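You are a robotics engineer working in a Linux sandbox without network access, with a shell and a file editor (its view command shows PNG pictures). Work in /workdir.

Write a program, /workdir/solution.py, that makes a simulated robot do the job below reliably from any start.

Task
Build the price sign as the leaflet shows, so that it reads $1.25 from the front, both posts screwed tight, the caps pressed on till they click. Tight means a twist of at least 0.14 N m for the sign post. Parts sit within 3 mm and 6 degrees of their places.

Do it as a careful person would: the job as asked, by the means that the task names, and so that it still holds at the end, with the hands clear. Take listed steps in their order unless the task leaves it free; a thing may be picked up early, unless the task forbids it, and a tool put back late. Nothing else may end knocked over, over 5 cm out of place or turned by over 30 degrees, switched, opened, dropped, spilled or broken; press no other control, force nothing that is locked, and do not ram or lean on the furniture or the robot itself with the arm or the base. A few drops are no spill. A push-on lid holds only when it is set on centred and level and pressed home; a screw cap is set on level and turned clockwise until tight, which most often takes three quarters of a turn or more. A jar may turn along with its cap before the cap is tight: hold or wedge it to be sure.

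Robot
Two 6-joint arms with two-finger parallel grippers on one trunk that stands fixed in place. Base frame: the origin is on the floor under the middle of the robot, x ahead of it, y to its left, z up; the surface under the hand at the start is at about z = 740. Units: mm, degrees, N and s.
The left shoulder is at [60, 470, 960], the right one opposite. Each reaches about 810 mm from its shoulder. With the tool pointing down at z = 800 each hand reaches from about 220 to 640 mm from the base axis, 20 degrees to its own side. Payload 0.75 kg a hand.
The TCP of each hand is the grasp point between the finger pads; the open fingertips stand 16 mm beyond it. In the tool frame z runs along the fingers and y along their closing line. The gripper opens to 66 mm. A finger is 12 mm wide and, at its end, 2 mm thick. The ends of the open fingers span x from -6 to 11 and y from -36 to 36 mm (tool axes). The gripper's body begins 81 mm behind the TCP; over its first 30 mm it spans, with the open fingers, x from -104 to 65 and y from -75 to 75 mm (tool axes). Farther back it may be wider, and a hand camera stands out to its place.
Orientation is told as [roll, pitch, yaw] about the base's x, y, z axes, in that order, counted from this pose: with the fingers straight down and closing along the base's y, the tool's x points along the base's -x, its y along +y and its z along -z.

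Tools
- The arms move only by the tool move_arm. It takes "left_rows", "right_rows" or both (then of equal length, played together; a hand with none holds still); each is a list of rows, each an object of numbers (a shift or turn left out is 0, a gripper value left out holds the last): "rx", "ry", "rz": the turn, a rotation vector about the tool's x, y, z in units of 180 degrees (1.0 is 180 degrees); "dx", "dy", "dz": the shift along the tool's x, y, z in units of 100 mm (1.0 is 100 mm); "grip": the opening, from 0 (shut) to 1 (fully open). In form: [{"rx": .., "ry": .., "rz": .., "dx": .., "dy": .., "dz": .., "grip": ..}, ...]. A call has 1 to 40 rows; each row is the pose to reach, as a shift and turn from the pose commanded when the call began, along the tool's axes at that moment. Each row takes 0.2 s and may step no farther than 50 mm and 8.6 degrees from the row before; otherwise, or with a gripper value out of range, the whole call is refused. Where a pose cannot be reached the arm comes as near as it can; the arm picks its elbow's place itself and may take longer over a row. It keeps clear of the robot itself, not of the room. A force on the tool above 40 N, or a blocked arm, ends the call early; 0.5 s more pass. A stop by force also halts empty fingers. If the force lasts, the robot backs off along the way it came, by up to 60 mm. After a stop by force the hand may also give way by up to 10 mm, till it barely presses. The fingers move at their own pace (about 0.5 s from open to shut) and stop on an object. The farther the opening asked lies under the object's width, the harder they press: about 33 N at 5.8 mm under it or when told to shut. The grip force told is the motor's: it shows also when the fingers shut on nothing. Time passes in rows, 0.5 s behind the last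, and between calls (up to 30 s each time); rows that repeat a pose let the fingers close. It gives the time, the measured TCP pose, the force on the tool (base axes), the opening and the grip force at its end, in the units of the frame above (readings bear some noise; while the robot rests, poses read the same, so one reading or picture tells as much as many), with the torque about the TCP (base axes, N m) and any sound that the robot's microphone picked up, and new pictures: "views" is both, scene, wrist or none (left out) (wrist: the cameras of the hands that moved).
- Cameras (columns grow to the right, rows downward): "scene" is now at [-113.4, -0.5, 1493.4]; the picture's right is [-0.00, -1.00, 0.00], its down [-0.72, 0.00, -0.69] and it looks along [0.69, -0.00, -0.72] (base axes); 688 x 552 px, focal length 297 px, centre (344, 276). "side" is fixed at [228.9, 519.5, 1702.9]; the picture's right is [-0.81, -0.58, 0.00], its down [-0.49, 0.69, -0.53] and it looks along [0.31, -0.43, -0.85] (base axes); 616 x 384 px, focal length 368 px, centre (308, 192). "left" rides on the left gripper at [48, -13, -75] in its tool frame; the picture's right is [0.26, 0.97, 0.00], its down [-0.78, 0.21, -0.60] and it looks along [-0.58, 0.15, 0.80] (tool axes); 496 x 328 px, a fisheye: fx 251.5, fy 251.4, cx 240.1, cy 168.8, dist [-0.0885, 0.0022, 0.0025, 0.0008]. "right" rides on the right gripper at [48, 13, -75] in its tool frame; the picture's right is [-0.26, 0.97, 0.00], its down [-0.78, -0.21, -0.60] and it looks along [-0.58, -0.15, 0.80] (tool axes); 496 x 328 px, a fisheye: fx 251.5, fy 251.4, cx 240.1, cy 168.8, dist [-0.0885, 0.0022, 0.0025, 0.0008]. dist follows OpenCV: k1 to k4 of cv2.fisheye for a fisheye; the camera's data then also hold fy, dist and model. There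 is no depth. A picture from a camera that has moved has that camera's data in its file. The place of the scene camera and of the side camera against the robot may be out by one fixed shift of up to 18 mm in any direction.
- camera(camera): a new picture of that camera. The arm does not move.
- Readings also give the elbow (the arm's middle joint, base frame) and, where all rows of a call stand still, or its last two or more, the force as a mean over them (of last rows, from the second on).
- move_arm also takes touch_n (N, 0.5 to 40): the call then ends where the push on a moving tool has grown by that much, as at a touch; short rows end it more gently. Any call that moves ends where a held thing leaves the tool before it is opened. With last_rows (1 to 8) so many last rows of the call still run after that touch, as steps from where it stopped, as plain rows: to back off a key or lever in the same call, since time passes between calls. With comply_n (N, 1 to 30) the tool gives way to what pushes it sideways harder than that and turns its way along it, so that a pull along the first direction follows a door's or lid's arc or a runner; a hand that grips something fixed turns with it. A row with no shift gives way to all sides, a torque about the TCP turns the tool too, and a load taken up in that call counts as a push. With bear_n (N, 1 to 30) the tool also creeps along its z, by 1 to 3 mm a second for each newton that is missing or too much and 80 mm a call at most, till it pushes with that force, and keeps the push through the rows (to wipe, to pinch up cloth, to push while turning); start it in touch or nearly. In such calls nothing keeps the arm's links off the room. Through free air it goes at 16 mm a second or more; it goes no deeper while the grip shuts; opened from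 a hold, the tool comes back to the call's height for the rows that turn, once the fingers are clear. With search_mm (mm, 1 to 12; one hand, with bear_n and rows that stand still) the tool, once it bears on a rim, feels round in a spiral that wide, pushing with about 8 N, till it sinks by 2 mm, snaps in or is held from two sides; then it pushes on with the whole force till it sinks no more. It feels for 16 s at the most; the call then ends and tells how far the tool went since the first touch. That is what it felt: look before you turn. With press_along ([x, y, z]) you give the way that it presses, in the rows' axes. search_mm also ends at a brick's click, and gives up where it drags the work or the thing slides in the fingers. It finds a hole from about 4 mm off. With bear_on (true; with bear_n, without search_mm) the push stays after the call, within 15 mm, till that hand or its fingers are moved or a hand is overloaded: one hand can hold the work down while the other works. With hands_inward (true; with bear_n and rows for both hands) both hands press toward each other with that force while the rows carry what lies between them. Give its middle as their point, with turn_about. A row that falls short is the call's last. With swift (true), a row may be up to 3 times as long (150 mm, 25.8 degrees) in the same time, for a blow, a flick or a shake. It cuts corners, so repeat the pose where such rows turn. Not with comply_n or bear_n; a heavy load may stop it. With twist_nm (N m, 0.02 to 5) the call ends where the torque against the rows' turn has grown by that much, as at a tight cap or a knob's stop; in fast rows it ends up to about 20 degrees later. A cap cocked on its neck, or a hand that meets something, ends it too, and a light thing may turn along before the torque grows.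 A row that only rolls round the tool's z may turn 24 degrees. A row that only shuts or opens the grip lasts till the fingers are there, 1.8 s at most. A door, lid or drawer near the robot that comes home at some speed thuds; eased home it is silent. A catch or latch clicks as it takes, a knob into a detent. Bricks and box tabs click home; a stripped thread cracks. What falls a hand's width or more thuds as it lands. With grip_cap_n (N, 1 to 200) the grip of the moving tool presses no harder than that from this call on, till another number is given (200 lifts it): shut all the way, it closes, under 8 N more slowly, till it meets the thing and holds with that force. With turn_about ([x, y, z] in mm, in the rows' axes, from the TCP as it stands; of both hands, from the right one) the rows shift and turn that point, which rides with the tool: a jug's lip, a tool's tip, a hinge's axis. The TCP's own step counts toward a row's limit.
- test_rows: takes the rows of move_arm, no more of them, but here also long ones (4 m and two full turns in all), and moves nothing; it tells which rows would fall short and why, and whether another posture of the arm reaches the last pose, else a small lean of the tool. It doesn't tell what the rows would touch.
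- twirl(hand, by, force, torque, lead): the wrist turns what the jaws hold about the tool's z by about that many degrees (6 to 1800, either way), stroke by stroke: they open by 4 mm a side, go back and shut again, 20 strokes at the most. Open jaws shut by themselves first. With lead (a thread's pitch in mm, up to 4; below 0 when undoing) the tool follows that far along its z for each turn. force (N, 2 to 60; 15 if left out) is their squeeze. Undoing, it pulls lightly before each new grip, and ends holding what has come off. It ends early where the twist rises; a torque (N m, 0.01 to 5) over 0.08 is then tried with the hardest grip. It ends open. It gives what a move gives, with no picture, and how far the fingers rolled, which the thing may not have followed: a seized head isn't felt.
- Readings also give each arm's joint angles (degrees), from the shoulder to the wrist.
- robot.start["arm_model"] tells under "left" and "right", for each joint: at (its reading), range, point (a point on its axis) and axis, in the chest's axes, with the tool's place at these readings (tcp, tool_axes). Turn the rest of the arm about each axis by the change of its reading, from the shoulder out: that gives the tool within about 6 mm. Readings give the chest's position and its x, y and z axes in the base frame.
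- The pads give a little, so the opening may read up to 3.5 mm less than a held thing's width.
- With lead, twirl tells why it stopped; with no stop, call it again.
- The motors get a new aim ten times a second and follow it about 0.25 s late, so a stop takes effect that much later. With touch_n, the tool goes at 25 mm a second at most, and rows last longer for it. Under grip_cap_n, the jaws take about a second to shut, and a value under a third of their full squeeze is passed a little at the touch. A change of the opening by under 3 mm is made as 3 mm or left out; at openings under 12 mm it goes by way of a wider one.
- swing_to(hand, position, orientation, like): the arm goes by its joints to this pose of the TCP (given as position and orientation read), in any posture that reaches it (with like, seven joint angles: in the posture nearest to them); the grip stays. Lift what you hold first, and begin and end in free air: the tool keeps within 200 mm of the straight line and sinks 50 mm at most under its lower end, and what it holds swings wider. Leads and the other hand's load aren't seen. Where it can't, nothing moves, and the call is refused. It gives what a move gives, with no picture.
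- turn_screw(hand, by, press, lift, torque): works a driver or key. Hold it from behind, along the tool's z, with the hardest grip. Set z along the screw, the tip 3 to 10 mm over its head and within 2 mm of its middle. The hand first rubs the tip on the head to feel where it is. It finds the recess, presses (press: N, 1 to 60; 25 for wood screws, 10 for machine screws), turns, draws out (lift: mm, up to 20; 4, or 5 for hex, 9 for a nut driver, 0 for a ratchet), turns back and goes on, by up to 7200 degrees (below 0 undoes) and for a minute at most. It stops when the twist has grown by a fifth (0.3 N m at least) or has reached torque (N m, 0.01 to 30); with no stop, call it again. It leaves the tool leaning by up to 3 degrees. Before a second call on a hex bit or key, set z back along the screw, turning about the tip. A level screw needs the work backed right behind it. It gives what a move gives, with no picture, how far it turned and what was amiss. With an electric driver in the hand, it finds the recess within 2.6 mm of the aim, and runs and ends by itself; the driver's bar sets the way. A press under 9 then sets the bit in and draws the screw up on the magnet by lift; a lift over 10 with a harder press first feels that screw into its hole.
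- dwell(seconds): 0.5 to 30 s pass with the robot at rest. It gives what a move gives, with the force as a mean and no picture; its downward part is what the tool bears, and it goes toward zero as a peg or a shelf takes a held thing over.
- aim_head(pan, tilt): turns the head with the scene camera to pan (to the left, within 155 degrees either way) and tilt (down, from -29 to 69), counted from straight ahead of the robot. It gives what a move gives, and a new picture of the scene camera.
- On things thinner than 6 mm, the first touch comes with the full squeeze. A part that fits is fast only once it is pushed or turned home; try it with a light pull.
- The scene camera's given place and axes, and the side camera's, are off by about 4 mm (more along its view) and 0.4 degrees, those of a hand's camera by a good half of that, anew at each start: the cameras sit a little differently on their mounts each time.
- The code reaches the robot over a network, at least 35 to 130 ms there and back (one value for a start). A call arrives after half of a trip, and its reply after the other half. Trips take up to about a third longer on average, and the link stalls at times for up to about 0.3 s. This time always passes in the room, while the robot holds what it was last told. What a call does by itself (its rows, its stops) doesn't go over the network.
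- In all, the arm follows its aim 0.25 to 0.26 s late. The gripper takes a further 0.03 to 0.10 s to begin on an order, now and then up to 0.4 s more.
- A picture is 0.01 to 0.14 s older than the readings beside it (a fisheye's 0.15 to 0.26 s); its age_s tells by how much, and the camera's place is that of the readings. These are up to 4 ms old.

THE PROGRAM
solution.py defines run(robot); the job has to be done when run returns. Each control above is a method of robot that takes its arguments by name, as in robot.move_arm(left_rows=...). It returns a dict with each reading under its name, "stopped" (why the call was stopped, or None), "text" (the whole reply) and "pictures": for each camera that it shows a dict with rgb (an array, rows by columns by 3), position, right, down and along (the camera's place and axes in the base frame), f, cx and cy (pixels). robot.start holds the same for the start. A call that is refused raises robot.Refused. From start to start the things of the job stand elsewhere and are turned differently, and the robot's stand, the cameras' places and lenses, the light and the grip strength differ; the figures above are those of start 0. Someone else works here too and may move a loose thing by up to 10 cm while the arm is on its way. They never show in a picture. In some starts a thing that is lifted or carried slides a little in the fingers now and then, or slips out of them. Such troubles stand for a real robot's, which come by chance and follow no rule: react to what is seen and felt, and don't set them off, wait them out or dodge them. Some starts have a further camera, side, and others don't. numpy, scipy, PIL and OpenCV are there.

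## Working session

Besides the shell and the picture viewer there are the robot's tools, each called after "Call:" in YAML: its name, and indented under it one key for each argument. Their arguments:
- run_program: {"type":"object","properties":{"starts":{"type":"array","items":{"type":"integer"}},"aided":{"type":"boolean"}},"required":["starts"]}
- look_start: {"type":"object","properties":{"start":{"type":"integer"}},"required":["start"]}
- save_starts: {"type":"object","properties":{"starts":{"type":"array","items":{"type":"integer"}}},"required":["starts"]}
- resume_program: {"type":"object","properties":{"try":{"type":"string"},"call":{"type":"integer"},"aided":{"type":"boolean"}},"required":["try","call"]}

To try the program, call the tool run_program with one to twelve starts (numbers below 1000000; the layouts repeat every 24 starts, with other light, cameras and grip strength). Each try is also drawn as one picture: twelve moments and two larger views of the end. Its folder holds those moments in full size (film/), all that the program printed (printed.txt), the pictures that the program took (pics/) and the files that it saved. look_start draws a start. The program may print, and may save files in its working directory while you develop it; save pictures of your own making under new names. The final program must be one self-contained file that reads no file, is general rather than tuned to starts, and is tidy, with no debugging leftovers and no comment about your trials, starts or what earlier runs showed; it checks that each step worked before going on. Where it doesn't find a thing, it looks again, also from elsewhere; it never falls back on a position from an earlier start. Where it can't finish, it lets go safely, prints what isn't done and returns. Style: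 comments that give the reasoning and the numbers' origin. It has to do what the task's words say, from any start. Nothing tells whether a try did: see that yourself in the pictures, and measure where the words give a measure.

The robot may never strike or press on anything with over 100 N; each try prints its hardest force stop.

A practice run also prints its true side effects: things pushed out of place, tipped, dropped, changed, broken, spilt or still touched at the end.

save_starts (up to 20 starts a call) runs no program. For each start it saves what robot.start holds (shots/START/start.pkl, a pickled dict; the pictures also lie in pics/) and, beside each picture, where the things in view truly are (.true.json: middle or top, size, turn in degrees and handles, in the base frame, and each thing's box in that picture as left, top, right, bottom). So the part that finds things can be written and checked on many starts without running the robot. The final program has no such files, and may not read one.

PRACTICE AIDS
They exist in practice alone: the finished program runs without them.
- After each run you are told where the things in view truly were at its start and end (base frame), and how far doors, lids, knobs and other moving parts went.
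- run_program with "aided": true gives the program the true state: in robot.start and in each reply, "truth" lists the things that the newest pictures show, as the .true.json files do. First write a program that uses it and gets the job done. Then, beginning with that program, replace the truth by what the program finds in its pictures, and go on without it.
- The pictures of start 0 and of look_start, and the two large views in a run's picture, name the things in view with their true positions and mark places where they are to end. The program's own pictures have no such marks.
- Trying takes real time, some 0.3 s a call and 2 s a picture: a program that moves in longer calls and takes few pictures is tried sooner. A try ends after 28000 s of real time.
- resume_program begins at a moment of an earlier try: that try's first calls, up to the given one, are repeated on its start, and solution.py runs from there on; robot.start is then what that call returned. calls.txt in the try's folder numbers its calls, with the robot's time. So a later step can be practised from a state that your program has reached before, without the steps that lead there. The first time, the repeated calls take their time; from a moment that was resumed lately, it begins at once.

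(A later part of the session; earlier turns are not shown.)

Call:
run_program:
  starts: [200,201,202,203,204,205,206,207,208,209,210,211]
  aided: true

```text
start 200: the program ran to its end; ended at 693 s after 398 calls; force stops 1, the hardest at 40 N; side effects: sign post is still touched; picture: runs/028_start200/film.png
truly, at the start (base frame, mm): sign base middle [476.0, 70.0, 755.0], turned 166.0 degrees; tile rail middle [377.0, -228.0, 750.0], turned -104.0 degrees; five tile middle [588.0, -162.0, 780.0], turned -90.0 degrees; dollar tile middle [588.0, -266.0, 780.0], turned -90.0 degrees; point tile middle [588.0, -318.0, 780.0], turned -90.0 degrees; two tile middle [653.0, -188.0, 812.0], turned -90.0 degrees; one tile middle [653.0, -292.0, 812.0], turned -90.0 degrees; grooved rail middle [456.0, -73.0, 751.0], turned 0.0 degrees; red header card middle [660.0, 320.0, 786.0], turned -90.0 degrees; white foot card middle [616.0, 320.0, 767.0], turned -90.0 degrees; sign post middle [567.0, 294.0, 813.0], turned 112.0 degrees; sign post middle [503.0, 254.0, 813.0], turned 79.0 degrees; post cap middle [374.0, 243.0, 751.0], turned 81.0 degrees; post cap middle [450.0, 463.0, 751.0], turned 124.0 degrees; three tile middle [588.0, -214.0, 780.0], turned -90.0 degrees; seven tile middle [653.0, -240.0, 812.0], turned -90.0 degrees
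truly, at the end (base frame, mm): sign base middle [367.0, 119.0, 755.0], turned -28.0 degrees; tile rail middle [377.0, -228.0, 750.0], turned -104.0 degrees; five tile middle [588.0, -162.0, 780.0], turned -90.0 degrees; dollar tile middle [588.0, -266.0, 780.0], turned -90.0 degrees; point tile middle [588.0, -318.0, 780.0], turned -90.0 degrees; two tile middle [653.0, -188.0, 812.0], turned -90.0 degrees; one tile middle [653.0, -292.0, 812.0], turned -90.0 degrees; grooved rail middle [267.0, -237.0, 751.0], turned 104.0 degrees; red header card middle [660.0, 320.0, 786.0], turned -90.0 degrees; white foot card middle [616.0, 320.0, 767.0], turned -90.0 degrees; sign post middle [470.0, 73.0, 829.0], turned -93.0 degrees; sign post middle [365.0, 474.0, 958.0], turned 165.0 degrees; post cap middle [374.0, 243.0, 751.0], turned 81.0 degrees; post cap middle [450.0, 463.0, 751.0], turned 124.0 degrees; divider middle [513.0, -515.0, 773.0], turned 0.0 degrees; divider middle [513.0, -555.0, 773.0], turned 0.0 degrees
t=692.8 screwing on the right post: the post has slipped out; screwing on the left post: the post is not where it was; screwing on the left post: the post is not where it was; screwing on the left post: the post is not where it was; screwing on the left post: the post is not where it was; screwing on the left post: the post is not where it was; screwing on the left post: the post is not where it was; FAILED screwing on the left post; clearing the left hand: the post is not where it was; clearing the left hand: the post is not where it was; clearing the left hand: the post is not where it was

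start 201: the program ran to its end; ended at 840 s after 374 calls; force stops 1, the hardest at 40 N; side effects: sign post is still touched; picture: runs/028_start201/film.png
truly, at the start (base frame, mm): sign base middle [355.0, 28.0, 755.0], turned -82.0 degrees; tile rail middle [507.0, 61.0, 750.0], turned 101.0 degrees; five tile middle [588.0, -162.0, 780.0], turned -90.0 degrees; dollar tile middle [588.0, -266.0, 780.0], turned -90.0 degrees; point tile middle [588.0, -318.0, 780.0], turned -90.0 degrees; two tile middle [653.0, -188.0, 812.0], turned -90.0 degrees; one tile middle [653.0, -292.0, 812.0], turned -90.0 degrees; grooved rail middle [417.0, -326.0, 751.0], turned 7.0 degrees; red header card middle [660.0, 320.0, 786.0], turned -90.0 degrees; white foot card middle [616.0, 320.0, 767.0], turned -90.0 degrees; sign post middle [586.0, 112.0, 813.0], turned 80.0 degrees; sign post middle [487.0, 324.0, 813.0], turned 91.0 degrees; post cap middle [561.0, 298.0, 751.0], turned 54.0 degrees; post cap middle [437.0, 474.0, 751.0], turned -50.0 degrees; divider middle [513.0, -635.0, 773.0], turned 0.0 degrees; divider middle [513.0, -595.0, 773.0], turned 0.0 degrees
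truly, at the end (base frame, mm): sign base middle [349.0, 121.0, 810.0], turned -20.0 degrees; tile rail middle [259.0, -116.0, 750.0], turned 106.0 degrees; five tile middle [588.0, -162.0, 780.0], turned -90.0 degrees; dollar tile middle [588.0, -266.0, 780.0], turned -90.0 degrees; point tile middle [588.0, -318.0, 780.0], turned -90.0 degrees; two tile middle [653.0, -188.0, 812.0], turned -90.0 degrees; one tile middle [653.0, -292.0, 812.0], turned -90.0 degrees; grooved rail middle [417.0, -326.0, 751.0], turned 7.0 degrees; red header card middle [660.0, 320.0, 786.0], turned -90.0 degrees; white foot card middle [616.0, 320.0, 767.0], turned -90.0 degrees; sign post middle [417.0, 101.0, 924.0], turned -46.0 degrees; sign post middle [574.0, 201.0, 750.0], turned 161.0 degrees; post cap middle [584.0, 321.0, 751.0], turned -22.0 degrees; post cap middle [437.0, 474.0, 751.0], turned -50.0 degrees; divider middle [513.0, -515.0, 773.0], turned 0.0 degrees; three tile middle [588.0, -214.0, 780.0], turned -90.0 degrees
t=840.1 screwing on the left post: the post has slipped out; screwing on the left post: the post is not found; screwing on the left post: the post is not where it was; screwing on the left post: the post is not where it was; screwing on the left post: the post is not where it was; screwing on the left post: the left arm was stopped: stopped in row 6 (left hand): the for; FAILED screwing on the left post; clearing the left hand: the post is not where it was; clearing the left hand: the post is not where it was; clearing the left hand: the post is not where it was

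start 202: the program ran to its end; ended at 547 s after 283 calls; force stops 0; side effects: none; picture: runs/028_start202/film.png
truly, at the start (base frame, mm): sign base middle [427.0, 147.0, 755.0], turned 3.0 degrees; tile rail middle [381.0, -97.0, 750.0], turned 134.0 degrees; five tile middle [588.0, -112.0, 780.0], turned -90.0 degrees; dollar tile middle [588.0, -216.0, 780.0], turned -90.0 degrees; point tile middle [588.0, -268.0, 780.0], turned -90.0 degrees; two tile middle [653.0, -138.0, 812.0], turned -90.0 degrees; one tile middle [653.0, -242.0, 812.0], turned -90.0 degrees; grooved rail middle [512.0, -204.0, 751.0], turned -92.0 degrees; red header card middle [660.0, 370.0, 786.0], turned -90.0 degrees; white foot card middle [616.0, 370.0, 767.0], turned -90.0 degrees; sign post middle [427.0, 318.0, 813.0], turned 126.0 degrees; sign post middle [350.0, 290.0, 813.0], turned 97.0 degrees; post cap middle [471.0, 385.0, 751.0], turned 94.0 degrees; post cap middle [443.0, 469.0, 751.0], turned 173.0 degrees; divider middle [513.0, -585.0, 773.0], turned 0.0 degrees; divider middle [513.0, -545.0, 773.0], turned 0.0 degrees
truly, at the end (base frame, mm): sign base middle [346.0, 108.0, 755.0], turned -20.0 degrees; tile rail middle [381.0, -97.0, 750.0], turned 134.0 degrees; five tile middle [588.0, -112.0, 780.0], turned -90.0 degrees; dollar tile middle [588.0, -216.0, 780.0], turned -90.0 degrees; point tile middle [588.0, -268.0, 780.0], turned -90.0 degrees; two tile middle [653.0, -138.0, 812.0], turned -90.0 degrees; one tile middle [653.0, -242.0, 812.0], turned -90.0 degrees; grooved rail middle [512.0, -204.0, 751.0], turned -92.0 degrees; red header card middle [660.0, 370.0, 786.0], turned -90.0 degrees; white foot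 card middle [616.0, 370.0, 767.0], turned -90.0 degrees; sign post middle [243.0, 152.0, 829.0], turned 35.0 degrees; sign post middle [454.0, 77.0, 829.0], turned -34.0 degrees; post cap middle [471.0, 385.0, 751.0], turned 94.0 degrees; post cap middle [443.0, 469.0, 751.0], turned 173.0 degrees; divider middle [513.0, -465.0, 773.0], turned 0.0 degrees; divider middle [513.0, -505.0, 773.0], turned 0.0 degrees
t=547.2 screwing on the left post: the post has slipped out; screwing on the left post: the post is not where it was

start 203: the program ran to its end; ended at 830 s after 413 calls; force stops 0; side effects: none; picture: runs/028_start203/film.png
truly, at the start (base frame, mm): sign base middle [467.0, 108.0, 755.0], turned 177.0 degrees; tile rail middle [603.0, -18.0, 750.0], turned 11.0 degrees; five tile middle [588.0, -112.0, 780.0], turned -90.0 degrees; dollar tile middle [588.0, -216.0, 780.0], turned -90.0 degrees; point tile middle [588.0, -268.0, 780.0], turned -90.0 degrees; two tile middle [653.0, -138.0, 812.0], turned -90.0 degrees; one tile middle [653.0, -242.0, 812.0], turned -90.0 degrees; grooved rail middle [410.0, -189.0, 751.0], turned 91.0 degrees; red header card middle [660.0, 370.0, 786.0], turned -90.0 degrees; white foot card middle [616.0, 370.0, 767.0], turned -90.0 degrees; sign post middle [545.0, 226.0, 813.0], turned 118.0 degrees; sign post middle [412.0, 275.0, 813.0], turned 104.0 degrees; post cap middle [462.0, 454.0, 751.0], turned 118.0 degrees; post cap middle [496.0, 536.0, 751.0], turned -140.0 degrees; three tile middle [588.0, -164.0, 780.0], turned -90.0 degrees; seven tile middle [653.0, -190.0, 812.0], turned -90.0 degrees
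truly, at the end (base frame, mm): sign base middle [349.0, 126.0, 755.0], turned -24.0 degrees; tile rail middle [603.0, -18.0, 750.0], turned 11.0 degrees; five tile middle [588.0, -112.0, 780.0], turned -90.0 degrees; dollar tile middle [588.0, -216.0, 780.0], turned -90.0 degrees; point tile middle [588.0, -268.0, 780.0], turned -90.0 degrees; two tile middle [653.0, -138.0, 812.0], turned -90.0 degrees; one tile middle [653.0, -242.0, 812.0], turned -90.0 degrees; grooved rail middle [410.0, -189.0, 751.0], turned 91.0 degrees; red header card middle [660.0, 370.0, 786.0], turned -90.0 degrees; white foot card middle [616.0, 370.0, 767.0], turned -90.0 degrees; sign post middle [455.0, 88.0, 829.0], turned -86.0 degrees; sign post middle [250.0, 178.0, 829.0], turned 2.0 degrees; post cap middle [462.0, 454.0, 751.0], turned 118.0 degrees; post cap middle [496.0, 536.0, 751.0], turned -140.0 degrees; divider middle [513.0, -465.0, 773.0], turned 0.0 degrees; divider middle [513.0, -505.0, 773.0], turned 0.0 degrees
t=829.6 bringing the base within reach: the base is not where it was; screwing on the right post: the post has slipped out

start 204: the program ran to its end; ended at 788 s after 392 calls; force stops 0; side effects: none; picture: runs/028_start204/film.png
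truly, at the start (base frame, mm): sign base middle [457.0, 70.0, 755.0], turned 177.0 degrees; tile rail middle [420.0, -272.0, 750.0], turned -64.0 degrees; five tile middle [588.0, -162.0, 780.0], turned -90.0 degrees; dollar tile middle [588.0, -266.0, 780.0], turned -90.0 degrees; point tile middle [588.0, -318.0, 780.0], turned -90.0 degrees; two tile middle [653.0, -188.0, 812.0], turned -90.0 degrees; one tile middle [653.0, -292.0, 812.0], turned -90.0 degrees; grooved rail middle [534.0, -259.0, 751.0], turned -86.0 degrees; red header card middle [660.0, 320.0, 786.0], turned -90.0 degrees; white foot card middle [616.0, 320.0, 767.0], turned -90.0 degrees; sign post middle [394.0, 259.0, 813.0], turned 57.0 degrees; sign post middle [559.0, 235.0, 813.0], turned 89.0 degrees; post cap middle [379.0, 376.0, 751.0], turned 83.0 degrees; post cap middle [463.0, 457.0, 751.0], turned 114.0 degrees; three tile middle [588.0, -214.0, 780.0], turned -90.0 degrees; seven tile middle [653.0, -240.0, 812.0], turned -90.0 degrees
truly, at the end (base frame, mm): sign base middle [350.0, 122.0, 755.0], turned -21.0 degrees; tile rail middle [420.0, -272.0, 750.0], turned -64.0 degrees; five tile middle [588.0, -162.0, 780.0], turned -90.0 degrees; dollar tile middle [588.0, -266.0, 780.0], turned -90.0 degrees; point tile middle [588.0, -318.0, 780.0], turned -90.0 degrees; two tile middle [653.0, -188.0, 812.0], turned -90.0 degrees; one tile middle [653.0, -292.0, 812.0], turned -90.0 degrees; grooved rail middle [534.0, -259.0, 751.0], turned -86.0 degrees; red header card middle [660.0, 320.0, 786.0], turned -90.0 degrees; white foot card middle [616.0, 320.0, 767.0], turned -90.0 degrees; sign post middle [248.0, 169.0, 829.0], turned -91.0 degrees; sign post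 middle [458.0, 90.0, 829.0], turned -118.0 degrees; post cap middle [379.0, 376.0, 751.0], turned 83.0 degrees; post cap middle [463.0, 457.0, 751.0], turned 114.0 degrees; divider middle [513.0, -515.0, 773.0], turned 0.0 degrees; divider middle [513.0, -555.0, 773.0], turned 0.0 degrees
t=787.7 screwing on the right post: the post has slipped out

start 205: the program ran to its end; ended at 453 s after 238 calls; force stops 0; side effects: none; picture: runs/028_start205/film.png
truly, at the start (base frame, mm): sign base middle [410.0, 70.0, 755.0], turned 80.0 degrees; tile rail middle [385.0, -264.0, 750.0], turned 73.0 degrees; five tile middle [588.0, -162.0, 780.0], turned -90.0 degrees; dollar tile middle [588.0, -266.0, 780.0], turned -90.0 degrees; point tile middle [588.0, -318.0, 780.0], turned -90.0 degrees; two tile middle [653.0, -188.0, 812.0], turned -90.0 degrees; one tile middle [653.0, -292.0, 812.0], turned -90.0 degrees; grooved rail middle [472.0, -224.0, 751.0], turned -94.0 degrees; red header card middle [660.0, 320.0, 786.0], turned -90.0 degrees; white foot card middle [616.0, 320.0, 767.0], turned -90.0 degrees; sign post middle [396.0, 251.0, 813.0], turned 71.0 degrees; sign post middle [552.0, 290.0, 813.0], turned 85.0 degrees; post cap middle [360.0, 302.0, 751.0], turned 114.0 degrees; post cap middle [583.0, 342.0, 751.0], turned 124.0 degrees; divider middle [513.0, -635.0, 773.0], turned 0.0 degrees; divider middle [513.0, -595.0, 773.0], turned 0.0 degrees
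truly, at the end (base frame, mm): sign base middle [351.0, 96.0, 755.0], turned -15.0 degrees; tile rail middle [385.0, -264.0, 750.0], turned 73.0 degrees; five tile middle [588.0, -162.0, 780.0], turned -90.0 degrees; dollar tile middle [588.0, -266.0, 780.0], turned -90.0 degrees; point tile middle [588.0, -318.0, 780.0], turned -90.0 degrees; two tile middle [653.0, -188.0, 812.0], turned -90.0 degrees; one tile middle [653.0, -292.0, 812.0], turned -90.0 degrees; grooved rail middle [472.0, -224.0, 751.0], turned -94.0 degrees; red header card middle [660.0, 320.0, 786.0], turned -90.0 degrees; white foot card middle [616.0, 320.0, 767.0], turned -90.0 degrees; sign post middle [461.0, 75.0, 829.0], turned -132.0 degrees; sign post middle [447.0, 288.0, 750.0], turned -27.0 degrees; post cap middle [360.0, 302.0, 751.0], turned 114.0 degrees; post cap middle [583.0, 342.0, 751.0], turned 124.0 degrees; divider middle [513.0, -515.0, 773.0], turned 0.0 degrees; divider middle [513.0, -555.0, 773.0], turned 0.0 degrees
t=452.6 screwing on the left post: the post has slipped out; screwing on the left post: the post is not where it was; screwing on the left post: the post is not where it was; screwing on the left post: the post is not where it was; screwing on the left post: the post is not where it was; screwing on the left post: the post is not where it was; FAILED screwing on the left post

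start 206: the program ran to its end; ended at 787 s after 355 calls; force stops 0; side effects: none; picture: runs/028_start206/film.png
truly, at the start (base frame, mm): sign base middle [511.0, 88.0, 755.0], turned -9.0 degrees; tile rail middle [284.0, -102.0, 750.0], turned 95.0 degrees; five tile middle [588.0, -112.0, 780.0], turned -90.0 degrees; dollar tile middle [588.0, -216.0, 780.0], turned -90.0 degrees; point tile middle [588.0, -268.0, 780.0], turned -90.0 degrees; two tile middle [653.0, -138.0, 812.0], turned -90.0 degrees; one tile middle [653.0, -242.0, 812.0], turned -90.0 degrees; grooved rail middle [410.0, -192.0, 751.0], turned 66.0 degrees; red header card middle [660.0, 370.0, 786.0], turned -90.0 degrees; white foot card middle [616.0, 370.0, 767.0], turned -90.0 degrees; sign post middle [394.0, 253.0, 813.0], turned 88.0 degrees; sign post middle [463.0, 279.0, 813.0], turned 101.0 degrees; post cap middle [402.0, 379.0, 751.0], turned 94.0 degrees; post cap middle [388.0, 463.0, 751.0], turned -23.0 degrees; divider middle [513.0, -585.0, 773.0], turned 0.0 degrees; divider middle [513.0, -545.0, 773.0], turned 0.0 degrees
truly, at the end (base frame, mm): sign base middle [343.0, 121.0, 755.0], turned -18.0 degrees; tile rail middle [284.0, -102.0, 750.0], turned 95.0 degrees; five tile middle [588.0, -112.0, 780.0], turned -90.0 degrees; dollar tile middle [588.0, -216.0, 780.0], turned -90.0 degrees; point tile middle [588.0, -268.0, 780.0], turned -90.0 degrees; two tile middle [653.0, -138.0, 812.0], turned -90.0 degrees; one tile middle [653.0, -242.0, 812.0], turned -90.0 degrees; grooved rail middle [410.0, -192.0, 751.0], turned 66.0 degrees; red header card middle [660.0, 370.0, 786.0], turned -90.0 degrees; white foot card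 middle [616.0, 370.0, 767.0], turned -90.0 degrees; sign post middle [452.0, 95.0, 829.0], turned -163.0 degrees; sign post middle [239.0, 162.0, 829.0], turned 52.0 degrees; post cap middle [402.0, 379.0, 751.0], turned 94.0 degrees; post cap middle [388.0, 463.0, 751.0], turned -23.0 degrees; divider middle [513.0, -465.0, 773.0], turned 0.0 degrees; divider middle [513.0, -505.0, 773.0], turned 0.0 degrees
t=787.1 screwing on the left post: the post has slipped out; screwing on the left post: the post is not where it was; screwing on the left post: the post is not where it was

start 207: the program ran to its end; ended at 728 s after 394 calls; force stops 0; side effects: none; picture: runs/028_start207/film.png
truly, at the start (base frame, mm): sign base middle [480.0, 81.0, 755.0], turned 142.0 degrees; tile rail middle [360.0, -223.0, 750.0], turned -29.0 degrees; five tile middle [588.0, -162.0, 780.0], turned -90.0 degrees; dollar tile middle [588.0, -266.0, 780.0], turned -90.0 degrees; point tile middle [588.0, -318.0, 780.0], turned -90.0 degrees; two tile middle [653.0, -188.0, 812.0], turned -90.0 degrees; one tile middle [653.0, -292.0, 812.0], turned -90.0 degrees; grooved rail middle [537.0, -186.0, 751.0], turned -94.0 degrees; red header card middle [660.0, 320.0, 786.0], turned -90.0 degrees; white foot card middle [616.0, 320.0, 767.0], turned -90.0 degrees; sign post middle [425.0, 255.0, 813.0], turned 88.0 degrees; sign post middle [494.0, 252.0, 813.0], turned 91.0 degrees; post cap middle [515.0, 421.0, 751.0], turned -140.0 degrees; post cap middle [360.0, 520.0, 751.0], turned 138.0 degrees; divider middle [513.0, -635.0, 773.0], turned 0.0 degrees; divider middle [513.0, -595.0, 773.0], turned 0.0 degrees
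truly, at the end (base frame, mm): sign base middle [351.0, 120.0, 755.0], turned -21.0 degrees; tile rail middle [360.0, -223.0, 750.0], turned -29.0 degrees; five tile middle [588.0, -162.0, 780.0], turned -90.0 degrees; dollar tile middle [588.0, -266.0, 780.0], turned -90.0 degrees; point tile middle [588.0, -318.0, 780.0], turned -90.0 degrees; two tile middle [653.0, -188.0, 812.0], turned -90.0 degrees; one tile middle [653.0, -292.0, 812.0], turned -90.0 degrees; grooved rail middle [537.0, -186.0, 751.0], turned -94.0 degrees; red header card middle [660.0, 320.0, 786.0], turned -90.0 degrees; white foot card middle [616.0, 320.0, 767.0], turned -90.0 degrees; sign post middle [248.0, 166.0, 829.0], turned 144.0 degrees; sign post middle [458.0, 88.0, 829.0], turned -115.0 degrees; post cap middle [515.0, 421.0, 751.0], turned -140.0 degrees; post cap middle [360.0, 520.0, 751.0], turned 138.0 degrees; divider middle [513.0, -515.0, 773.0], turned 0.0 degrees; divider middle [513.0, -555.0, 773.0], turned 0.0 degrees
t=728.4 screwing on the right post: the post has slipped out

start 208: the program ran to its end; ended at 821 s after 426 calls; force stops 1, the hardest at 40 N; side effects: none; picture: runs/028_start208/film.png
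truly, at the start (base frame, mm): sign base middle [398.0, 155.0, 755.0], turned 176.0 degrees; tile rail middle [448.0, -61.0, 750.0], turned 73.0 degrees; five tile middle [588.0, -162.0, 780.0], turned -90.0 degrees; dollar tile middle [588.0, -266.0, 780.0], turned -90.0 degrees; point tile middle [588.0, -318.0, 780.0], turned -90.0 degrees; two tile middle [653.0, -188.0, 812.0], turned -90.0 degrees; one tile middle [653.0, -292.0, 812.0], turned -90.0 degrees; grooved rail middle [516.0, -337.0, 751.0], turned 110.0 degrees; red header card middle [660.0, 320.0, 786.0], turned -90.0 degrees; white foot card middle [616.0, 320.0, 767.0], turned -90.0 degrees; sign post middle [422.0, 246.0, 813.0], turned 125.0 degrees; sign post middle [480.0, 342.0, 813.0], turned 86.0 degrees; post cap middle [580.0, 426.0, 751.0], turned -134.0 degrees; post cap middle [504.0, 472.0, 751.0], turned 71.0 degrees; three tile middle [588.0, -214.0, 780.0], turned -90.0 degrees; seven tile middle [653.0, -240.0, 812.0], turned -90.0 degrees
truly, at the end (base frame, mm): sign base middle [351.0, 126.0, 755.0], turned -25.0 degrees; tile rail middle [258.0, -99.0, 750.0], turned 105.0 degrees; five tile middle [588.0, -162.0, 780.0], turned -90.0 degrees; dollar tile middle [588.0, -266.0, 780.0], turned -90.0 degrees; point tile middle [588.0, -318.0, 780.0], turned -90.0 degrees; two tile middle [653.0, -188.0, 812.0], turned -90.0 degrees; one tile middle [653.0, -292.0, 812.0], turned -90.0 degrees; grooved rail middle [516.0, -337.0, 751.0], turned 110.0 degrees; red header card middle [660.0, 320.0, 786.0], turned -90.0 degrees; white foot card middle [616.0, 320.0, 767.0], turned -90.0 degrees; sign post middle [253.0, 181.0, 829.0], turned -77.0 degrees; sign post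 middle [455.0, 85.0, 829.0], turned -91.0 degrees; post cap middle [580.0, 426.0, 751.0], turned -134.0 degrees; post cap middle [504.0, 472.0, 751.0], turned 71.0 degrees; divider middle [513.0, -515.0, 773.0], turned 0.0 degrees; divider middle [513.0, -555.0, 773.0], turned 0.0 degrees
t=821.0 screwing on the right post: the post has slipped out; screwing on the left post: the post is not where it was; screwing on the left post: the post is not where it was

start 209: the program ran to its end; ended at 596 s after 309 calls; force stops 0; side effects: none; picture: runs/028_start209/film.png
truly, at the start (base frame, mm): sign base middle [465.0, 43.0, 755.0], turned -77.0 degrees; tile rail middle [525.0, -290.0, 750.0], turned -79.0 degrees; five tile middle [588.0, -162.0, 780.0], turned -90.0 degrees; dollar tile middle [588.0, -266.0, 780.0], turned -90.0 degrees; point tile middle [588.0, -318.0, 780.0], turned -90.0 degrees; two tile middle [653.0, -188.0, 812.0], turned -90.0 degrees; one tile middle [653.0, -292.0, 812.0], turned -90.0 degrees; grooved rail middle [383.0, -227.0, 751.0], turned -57.0 degrees; red header card middle [660.0, 320.0, 786.0], turned -90.0 degrees; white foot card middle [616.0, 320.0, 767.0], turned -90.0 degrees; sign post middle [544.0, 294.0, 813.0], turned 121.0 degrees; sign post middle [538.0, 225.0, 813.0], turned 111.0 degrees; post cap middle [416.0, 313.0, 751.0], turned -178.0 degrees; post cap middle [505.0, 379.0, 751.0], turned -143.0 degrees; three tile middle [588.0, -214.0, 780.0], turned -90.0 degrees; seven tile middle [653.0, -240.0, 812.0], turned -90.0 degrees
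truly, at the end (base frame, mm): sign base middle [348.0, 122.0, 755.0], turned -25.0 degrees; tile rail middle [525.0, -290.0, 750.0], turned -79.0 degrees; five tile middle [588.0, -162.0, 780.0], turned -90.0 degrees; dollar tile middle [588.0, -266.0, 780.0], turned -90.0 degrees; point tile middle [588.0, -318.0, 780.0], turned -90.0 degrees; two tile middle [653.0, -188.0, 812.0], turned -90.0 degrees; one tile middle [653.0, -292.0, 812.0], turned -90.0 degrees; grooved rail middle [383.0, -227.0, 751.0], turned -57.0 degrees; red header card middle [660.0, 320.0, 786.0], turned -90.0 degrees; white foot card middle [616.0, 320.0, 767.0], turned -90.0 degrees; sign post middle [250.0, 177.0, 829.0], turned 102.0 degrees; sign post middle [452.0, 82.0, 829.0], turned 142.0 degrees; post cap middle [416.0, 313.0, 751.0], turned -178.0 degrees; post cap middle [505.0, 379.0, 751.0], turned -143.0 degrees; divider middle [513.0, -515.0, 773.0], turned 0.0 degrees; divider middle [513.0, -555.0, 773.0], turned 0.0 degrees
t=596.2 screwing on the left post: the post has slipped out

start 210: the program ran to its end; ended at 836 s after 429 calls; force stops 1, the hardest at 40 N; side effects: none; picture: runs/028_start210/film.png
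truly, at the start (base frame, mm): sign base middle [592.0, 65.0, 755.0], turned 113.0 degrees; tile rail middle [485.0, -279.0, 750.0], turned -76.0 degrees; five tile middle [588.0, -162.0, 780.0], turned -90.0 degrees; dollar tile middle [588.0, -266.0, 780.0], turned -90.0 degrees; point tile middle [588.0, -318.0, 780.0], turned -90.0 degrees; two tile middle [653.0, -188.0, 812.0], turned -90.0 degrees; one tile middle [653.0, -292.0, 812.0], turned -90.0 degrees; grooved rail middle [346.0, -134.0, 751.0], turned -106.0 degrees; red header card middle [660.0, 320.0, 786.0], turned -90.0 degrees; white foot card middle [616.0, 320.0, 767.0], turned -90.0 degrees; sign post middle [404.0, 183.0, 813.0], turned 123.0 degrees; sign post middle [417.0, 272.0, 813.0], turned 119.0 degrees; post cap middle [451.0, 353.0, 751.0], turned 106.0 degrees; post cap middle [394.0, 483.0, 751.0], turned -130.0 degrees; three tile middle [588.0, -214.0, 780.0], turned -90.0 degrees; seven tile middle [653.0, -240.0, 812.0], turned -90.0 degrees
truly, at the end (base frame, mm): sign base middle [335.0, 97.0, 755.0], turned -18.0 degrees; tile rail middle [485.0, -279.0, 750.0], turned -76.0 degrees; five tile middle [588.0, -162.0, 780.0], turned -90.0 degrees; dollar tile middle [588.0, -266.0, 780.0], turned -90.0 degrees; point tile middle [588.0, -318.0, 780.0], turned -90.0 degrees; two tile middle [653.0, -188.0, 812.0], turned -90.0 degrees; one tile middle [653.0, -292.0, 812.0], turned -90.0 degrees; grooved rail middle [346.0, -134.0, 751.0], turned -106.0 degrees; red header card middle [660.0, 320.0, 786.0], turned -90.0 degrees; white foot card middle [616.0, 320.0, 767.0], turned -90.0 degrees; sign post middle [444.0, 69.0, 829.0], turned -5.0 degrees; sign post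 middle [231.0, 140.0, 829.0], turned -113.0 degrees; post cap middle [451.0, 353.0, 751.0], turned 106.0 degrees; post cap middle [394.0, 483.0, 751.0], turned -130.0 degrees; divider middle [513.0, -515.0, 773.0], turned 0.0 degrees; divider middle [513.0, -555.0, 773.0], turned 0.0 degrees
t=835.5 screwing on the right post: the post has slipped out; screwing on the left post: the post is not where it was; screwing on the left post: the post is not where it was

start 211: the program ran to its end; ended at 1010 s after 480 calls; force stops 10, the hardest at 52 N; side effects: none; picture: runs/028_start211/film.png
truly, at the start (base frame, mm): sign base middle [423.0, 99.0, 755.0], turned 164.0 degrees; tile rail middle [585.0, -61.0, 750.0], turned -8.0 degrees; five tile middle [588.0, -162.0, 780.0], turned -90.0 degrees; dollar tile middle [588.0, -266.0, 780.0], turned -90.0 degrees; point tile middle [588.0, -318.0, 780.0], turned -90.0 degrees; two tile middle [653.0, -188.0, 812.0], turned -90.0 degrees; one tile middle [653.0, -292.0, 812.0], turned -90.0 degrees; grooved rail middle [408.0, -171.0, 751.0], turned -91.0 degrees; red header card middle [660.0, 320.0, 786.0], turned -90.0 degrees; white foot card middle [616.0, 320.0, 767.0], turned -90.0 degrees; sign post middle [389.0, 253.0, 813.0], turned 80.0 degrees; sign post middle [380.0, 313.0, 813.0], turned 114.0 degrees; post cap middle [575.0, 319.0, 751.0], turned 66.0 degrees; post cap middle [600.0, 494.0, 751.0], turned 10.0 degrees; divider middle [513.0, -635.0, 773.0], turned 0.0 degrees; divider middle [513.0, -595.0, 773.0], turned 0.0 degrees
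truly, at the end (base frame, mm): sign base middle [357.0, 115.0, 755.0], turned -24.0 degrees; tile rail middle [585.0, -61.0, 750.0], turned -8.0 degrees; five tile middle [588.0, -162.0, 780.0], turned -90.0 degrees; dollar tile middle [588.0, -266.0, 780.0], turned -90.0 degrees; point tile middle [588.0, -318.0, 780.0], turned -90.0 degrees; two tile middle [653.0, -188.0, 812.0], turned -90.0 degrees; one tile middle [653.0, -292.0, 812.0], turned -90.0 degrees; grooved rail middle [408.0, -171.0, 751.0], turned -91.0 degrees; red header card middle [660.0, 320.0, 786.0], turned -90.0 degrees; white foot card middle [616.0, 320.0, 767.0], turned -90.0 degrees; sign post middle [400.0, 191.0, 757.0], turned 22.0 degrees; sign post middle [380.0, 313.0, 813.0], turned 114.0 degrees; post cap middle [575.0, 319.0, 751.0], turned 66.0 degrees; post cap middle [600.0, 494.0, 751.0], turned 10.0 degrees; three tile middle [588.0, -214.0, 780.0], turned -90.0 degrees; seven tile middle [653.0, -240.0, 812.0], turned -90.0 degrees
t=1009.7 screwing on the right post: the post has slipped out; screwing on the right post: something is no longer where it was; screwing on the right post: something is no longer where it was; EXC TimeUp()
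```

```bash
cd /workdir && cp bak/final025.py solution.py && grep -H -E '^!!|^DROP|^FAILED|^== finish' runs/028_*/log.txt | sed 's/runs.028_start//; s/.log.txt//' | cut -c1-190
```

```text
200:DROP at [474.95 178.44 796.85] [0.33 0.18 0.93]
200:!! #216 t=398.3 screwing on the right post: the post has slipped out @ mount_post bring bring check_seat check_hold
200:!! #336 t=592.1 screwing on the left post: the post is not where it was @ mount_post fetch_for fetch relocate take close_in confirm
200:!! #358 t=628.8 screwing on the left post: the post is not where it was @ mount_post fetch_for fetch relocate take check_hold confirm
200:!! #364 t=638.5 screwing on the left post: the post is not where it was @ mount_post fetch_for fetch relocate take check_hold confirm
200:!! #370 t=647.9 screwing on the left post: the post is not where it was @ mount_post fetch_for fetch relocate take check_hold confirm
200:!! #379 t=662.7 screwing on the left post: the post is not where it was @ mount_post fetch_for fetch relocate set_down check_hold confirm
200:!! #385 t=668.9 screwing on the left post: the post is not where it was @ mount_post fetch_for fetch relocate take check_hold confirm
200:FAILED screwing on the left post
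200:== finish #385 t=668.9
200:!! #388 t=673.3 clearing the left hand: the post is not where it was @ relocate take check_hold confirm
200:!! #391 t=677.8 clearing the left hand: the post is not where it was @ relocate take check_hold confirm
200:!! #394 t=681.8 clearing the left hand: the post is not where it was @ relocate take check_hold confirm
201:DROP at [401.74 258.09 798.08] [ 0.4  -0.02  0.92]
201:!! #228 t=431.0 screwing on the left post: the post has slipped out @ mount_post bring bring check_seat check_hold
201:!! #262 t=554.3 screwing on the left post: the post is not found @ mount_post fetch_for fetch plan ways_to_take
201:!! #304 t=711.6 screwing on the left post: the post is not where it was @ mount_post fetch_for fetch relocate take close_in confirm
201:!! #328 t=771.1 screwing on the left post: the post is not where it was @ mount_post fetch_for fetch take close_in confirm
201:!! #337 t=784.6 screwing on the left post: the post is not where it was @ mount_post fetch_for fetch take close_in confirm
201:!! #363 t=821.0 screwing on the left post: the left arm was stopped: stopped in row 6 (left hand): the force on the tool passed its limit at 40 N (the readings are from after the stop); 
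201:FAILED screwing on the left post
201:== finish #363 t=821.0
201:!! #366 t=823.9 clearing the left hand: the post is not where it was @ relocate take check_hold confirm
201:!! #369 t=830.5 clearing the left hand: the post is not where it was @ relocate take check_hold confirm
201:!! #372 t=835.3 clearing the left hand: the post is not where it was @ relocate take check_hold confirm
202:DROP at [454.63 330.36 775.75] [-0.33 -0.15  0.93]
202:!! #157 t=306.7 screwing on the left post: the post has slipped out @ mount_post bring bring check_seat check_hold
202:!! #174 t=361.9 screwing on the left post: the post is not where it was @ mount_post fetch_for fetch relocate take close_in confirm
202:== finish #280 t=536.8
203:!! #103 t=172.0 bringing the base within reach: the base is not where it was @ <lambda> place_base pull confirm
203:DROP at [430.83 193.47 827.32] [0.06 0.38 0.92]
203:!! #168 t=311.1 screwing on the right post: the post has slipped out @ mount_post bring bring check_seat check_hold
203:== finish #410 t=819.5
204:DROP at [394.82 237.1  799.36] [ 0.29 -0.26  0.92]
204:!! #154 t=291.7 screwing on the right post: the post has slipped out @ mount_post bring bring check_seat check_hold
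204:== finish #389 t=777.7
205:DROP at [515.36 195.02 804.77] [-0.31  0.21  0.93]
205:!! #189 t=333.1 screwing on the left post: the post has slipped out @ mount_post bring bring check_seat check_hold
205:!! #202 t=368.1 screwing on the left post: the post is not where it was @ mount_post fetch_for fetch relocate take close_in confirm
205:!! #209 t=382.4 screwing on the left post: the post is not where it was @ mount_post fetch_for fetch relocate take close_in confirm
205:!! #218 t=403.1 screwing on the left post: the post is not where it was @ mount_post fetch_for fetch relocate take close_in confirm
205:!! #227 t=424.1 screwing on the left post: the post is not where it was @ mount_post fetch_for fetch relocate take close_in confirm
205:!! #236 t=442.6 screwing on the left post: the post is not where it was @ mount_post fetch_for fetch relocate take close_in confirm
205:FAILED screwing on the left post
205:== finish #236 t=442.6
206:DROP at [464.91 311.22 781.36] [ 0.   -0.38  0.93]
206:!! #174 t=333.5 screwing on the left post: the post has slipped out @ mount_post bring bring check_seat check_hold
206:!! #205 t=420.0 screwing on the left post: the post is not where it was @ mount_post fetch_for fetch relocate take close_in confirm
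206:!! #234 t=529.6 screwing on the left post: the post is not where it was @ mount_post fetch_for fetch relocate take close_in confirm
206:== finish #352 t=776.5
207:DROP at [487.96 221.05 960.56] [-0.45 -0.01  0.89]
207:!! #181 t=329.4 screwing on the right post: the post has slipped out @ mount_post bring bring check_seat check_hold
207:== finish #391 t=718.9
208:DROP at [490.46 157.45 816.38] [-0.34  0.06  0.94]
208:!! #180 t=315.6 screwing on the right post: the post has slipped out @ mount_post bring bring check_seat check_hold
208:!! #302 t=580.4 screwing on the left post: the post is not where it was @ mount_post fetch_for fetch relocate take close_in confirm
208:!! #314 t=619.6 screwing on the left post: the post is not where it was @ mount_post fetch_for fetch relocate take close_in confirm
208:== finish #423 t=810.5
209:DROP at [547.8  330.85 777.23] [-0.06 -0.38  0.92]
209:!! #187 t=354.8 screwing on the left post: the post has slipped out @ mount_post bring bring check_seat check_hold
209:== finish #307 t=587.2
210:DROP at [424.7  240.03 797.04] [ 0.29 -0.24  0.92]
210:!! #181 t=347.6 screwing on the right post: the post has slipped out @ mount_post bring bring check_seat check_hold
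210:!! #322 t=625.8 screwing on the left post: the post is not where it was @ mount_post fetch_for fetch relocate take check_hold confirm
210:!! #328 t=635.3 screwing on the left post: the post is not where it was @ mount_post fetch_for fetch relocate take check_hold confirm
210:== finish #427 t=827.1
211:DROP at [378.67 293.65 778.08] [ 0.08 -0.37  0.93]
211:!! #358 t=548.5 screwing on the right post: the post has slipped out @ mount_post bring bring check_seat check_hold
211:!! #404 t=715.9 screwing on the right post: something is no longer where it was @ mount_post place_base
211:!! #449 t=887.1 screwing on the right post: something is no longer where it was @ mount_post place_base
```

```bash
cd /workdir && cat lg.py | head -30; grep -H -E 'passed its limit|blocked' runs/028_*/log.txt | sed 's/runs.028_start//; s/.log.txt//' | cut -c1-200
```

```text
# lg.py run start from [to] [-l looks] [-m moves] [-xREGEX drop] [-kREGEX keep]
import sys,re,glob
a=[x for x in sys.argv[1:] if x[0]!='-']; o=[x for x in sys.argv[1:] if x[0]=='-']
on=False
for l in open(f'runs/{int(a[0]):03d}_start{a[1]}/log.txt'):
    l=l.rstrip()
    if l.startswith('=='):
        if on and (len(a)<4 or a[3] in l): break
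        on=on or a[2] in l
    if not on: continue
    l=re.sub(r'stops so far: \d+(, the hardest at \d+ N)?( / )?','',l); l=re.sub(r'np\.float64|array|\'','',l); l=re.sub(r' +',' ',l).replace('; the commanded pose is now the measured one','').replace('( ','(').replace('[ ','[').replace(' ,',',')
    if re.match(r' #\d+ .* (\{\}|\{hand: \w+\}) .*\|\s*$',l) and '-m' not in o: continue
    if 'look #' in l and '-l' not in o: continue
    if re.match(r' [<>](relax|anchor)',l) and '-r' not in o: continue
    if any(x[1]=='x' and re.search(x[2:],l) for x in o): continue
    if any(x[1]=='k' for x in o) and not any(x[1]=='k' and re.search(x[2:],l) for x in o): continue
    print(l[:230])
200:  #103 t=191.0 move_arm left {} -> p[276.9, -31.4, 774.5] F[4.7, -6.5, 1.1] T[-0.13, -0.14, 0.08] w7.3 | stopped in row 5 (left hand): the force on the tool passed its limit at 40 N (the readings 
201:  #362 t=820.1 move_arm left {} -> p[455.0, 105.7, 834.7] F[-15.4, 14.1, -0.4] T[-0.32, -0.19, 0.09] w11.9 | stopped in row 6 (left hand): the force on the tool passed its limit at 40 N (the readi
201:!! #363 t=821.0 screwing on the left post: the left arm was stopped: stopped in row 6 (left hand): the force on the tool passed its limit at 40 N (the readings are from after the stop); the comman
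207:  #35 t=71.6 move_arm left {} -> p[497.9, -33.9, 771.7] F[-0.1, -2.0, -0.8] T[0.19, -0.14, 0.05] w7.3 | stopped in row 6 (left hand): the arm was blocked; the commanded pose is now the measured on
207:  #84 t=151.4 move_arm right {} -> p[374.7, 124.6, 773.5] F[5.8, 9.7, 1.6] T[-0.28, 0.22, -0.04] w7.3 | stopped in row 7 (right hand): the arm was blocked; the commanded pose is now the measured o
208:  #62 t=117.3 move_arm left {} -> p[357.2, -32.0, 768.7] F[-1.2, -1.9, -4.0] T[0.0, -0.1, 0.04] w7.1 | stopped in row 5 (left hand): the force on the tool passed its limit at 40 N (the readings ar
208:  #132 t=231.6 move_arm left {} -> p[421.6, -32.4, 770.0] F[-5.2, 11.1, -0.6] T[-0.42, -0.09, -0.08] w7.4 | stopped in row 7 (left hand): the arm was blocked; the commanded pose is now the measure
210:  #107 t=198.0 move_arm left {} -> p[539.5, 212.0, 772.9] F[11.7, -6.1, 2.2] T[0.19, 0.39, 0.05] w7.2 | stopped in row 5 (left hand): the force on the tool passed its limit at 40 N (the readings a
211:  #152 t=243.2 move_arm left {} -> p[262.1, 264.1, 771.7] F[0.6, 0.3, 7.6] T[0.02, 0.2, -0.07] w7.4 | stopped in row 5 (left hand): the force on the tool passed its limit at 50 N (the readings are
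211:  #168 t=261.6 move_arm left {} -> p[262.8, 261.7, 771.7] F[2.4, -5.1, 2.1] T[0.25, 0.19, 0.18] w7.3 | stopped in row 5 (left hand): the force on the tool passed its limit at 40 N (the readings ar
211:  #184 t=279.8 move_arm left {} -> p[263.8, 262.2, 771.6] F[0.7, -0.7, 7.5] T[0.0, 0.17, -0.01] w7.4 | stopped in row 5 (left hand): the force on the tool passed its limit at 52 N (the readings ar
211:  #201 t=298.6 move_arm left {} -> p[263.9, 259.9, 771.6] F[1.9, -3.6, 3.4] T[0.11, 0.19, 0.04] w7.3 | stopped in row 5 (left hand): the force on the tool passed its limit at 40 N (the readings ar
211:  #236 t=351.6 move_arm left {} -> p[265.7, 262.6, 771.8] F[-0.9, 0.1, 7.4] T[0.11, -0.06, 0.11] w7.3 | stopped in row 5 (left hand): the force on the tool passed its limit at 41 N (the readings a
211:  #252 t=370.6 move_arm left {} -> p[265.4, 256.6, 771.7] F[-0.5, -1.6, 0.7] T[0.11, -0.06, 0.01] w7.3 | stopped in row 5 (left hand): the force on the tool passed its limit at 40 N (the readings 
211:  #268 t=389.7 move_arm left {} -> p[265.5, 253.0, 771.7] F[0.7, -3.2, 3.8] T[-0.06, -0.22, 0.08] w7.3 | stopped in row 5 (left hand): the force on the tool passed its limit at 40 N (the readings 
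211:  #284 t=408.3 move_arm left {} -> p[266.0, 250.1, 771.6] F[2.0, -2.8, 2.4] T[0.0, 0.13, 0.08] w7.3 | stopped in row 5 (left hand): the force on the tool passed its limit at 40 N (the readings are
211:  #300 t=426.9 move_arm left {} -> p[266.9, 247.3, 771.6] F[2.4, -4.8, -0.8] T[0.04, -0.12, 0.04] w7.3 | stopped in row 5 (left hand): the force on the tool passed its limit at 40 N (the readings 
211:  #316 t=446.4 move_arm left {} -> p[264.7, 229.9, 771.7] F[0.2, -4.4, -4.2] T[0.05, 0.05, -0.03] w7.3 | stopped in row 5 (left hand): the force on the tool passed its limit at 40 N (the readings 
```

```bash
cd /workdir && python lg.py 028 205 189 236 | cut -c1-220
```

```text
(no output)
```

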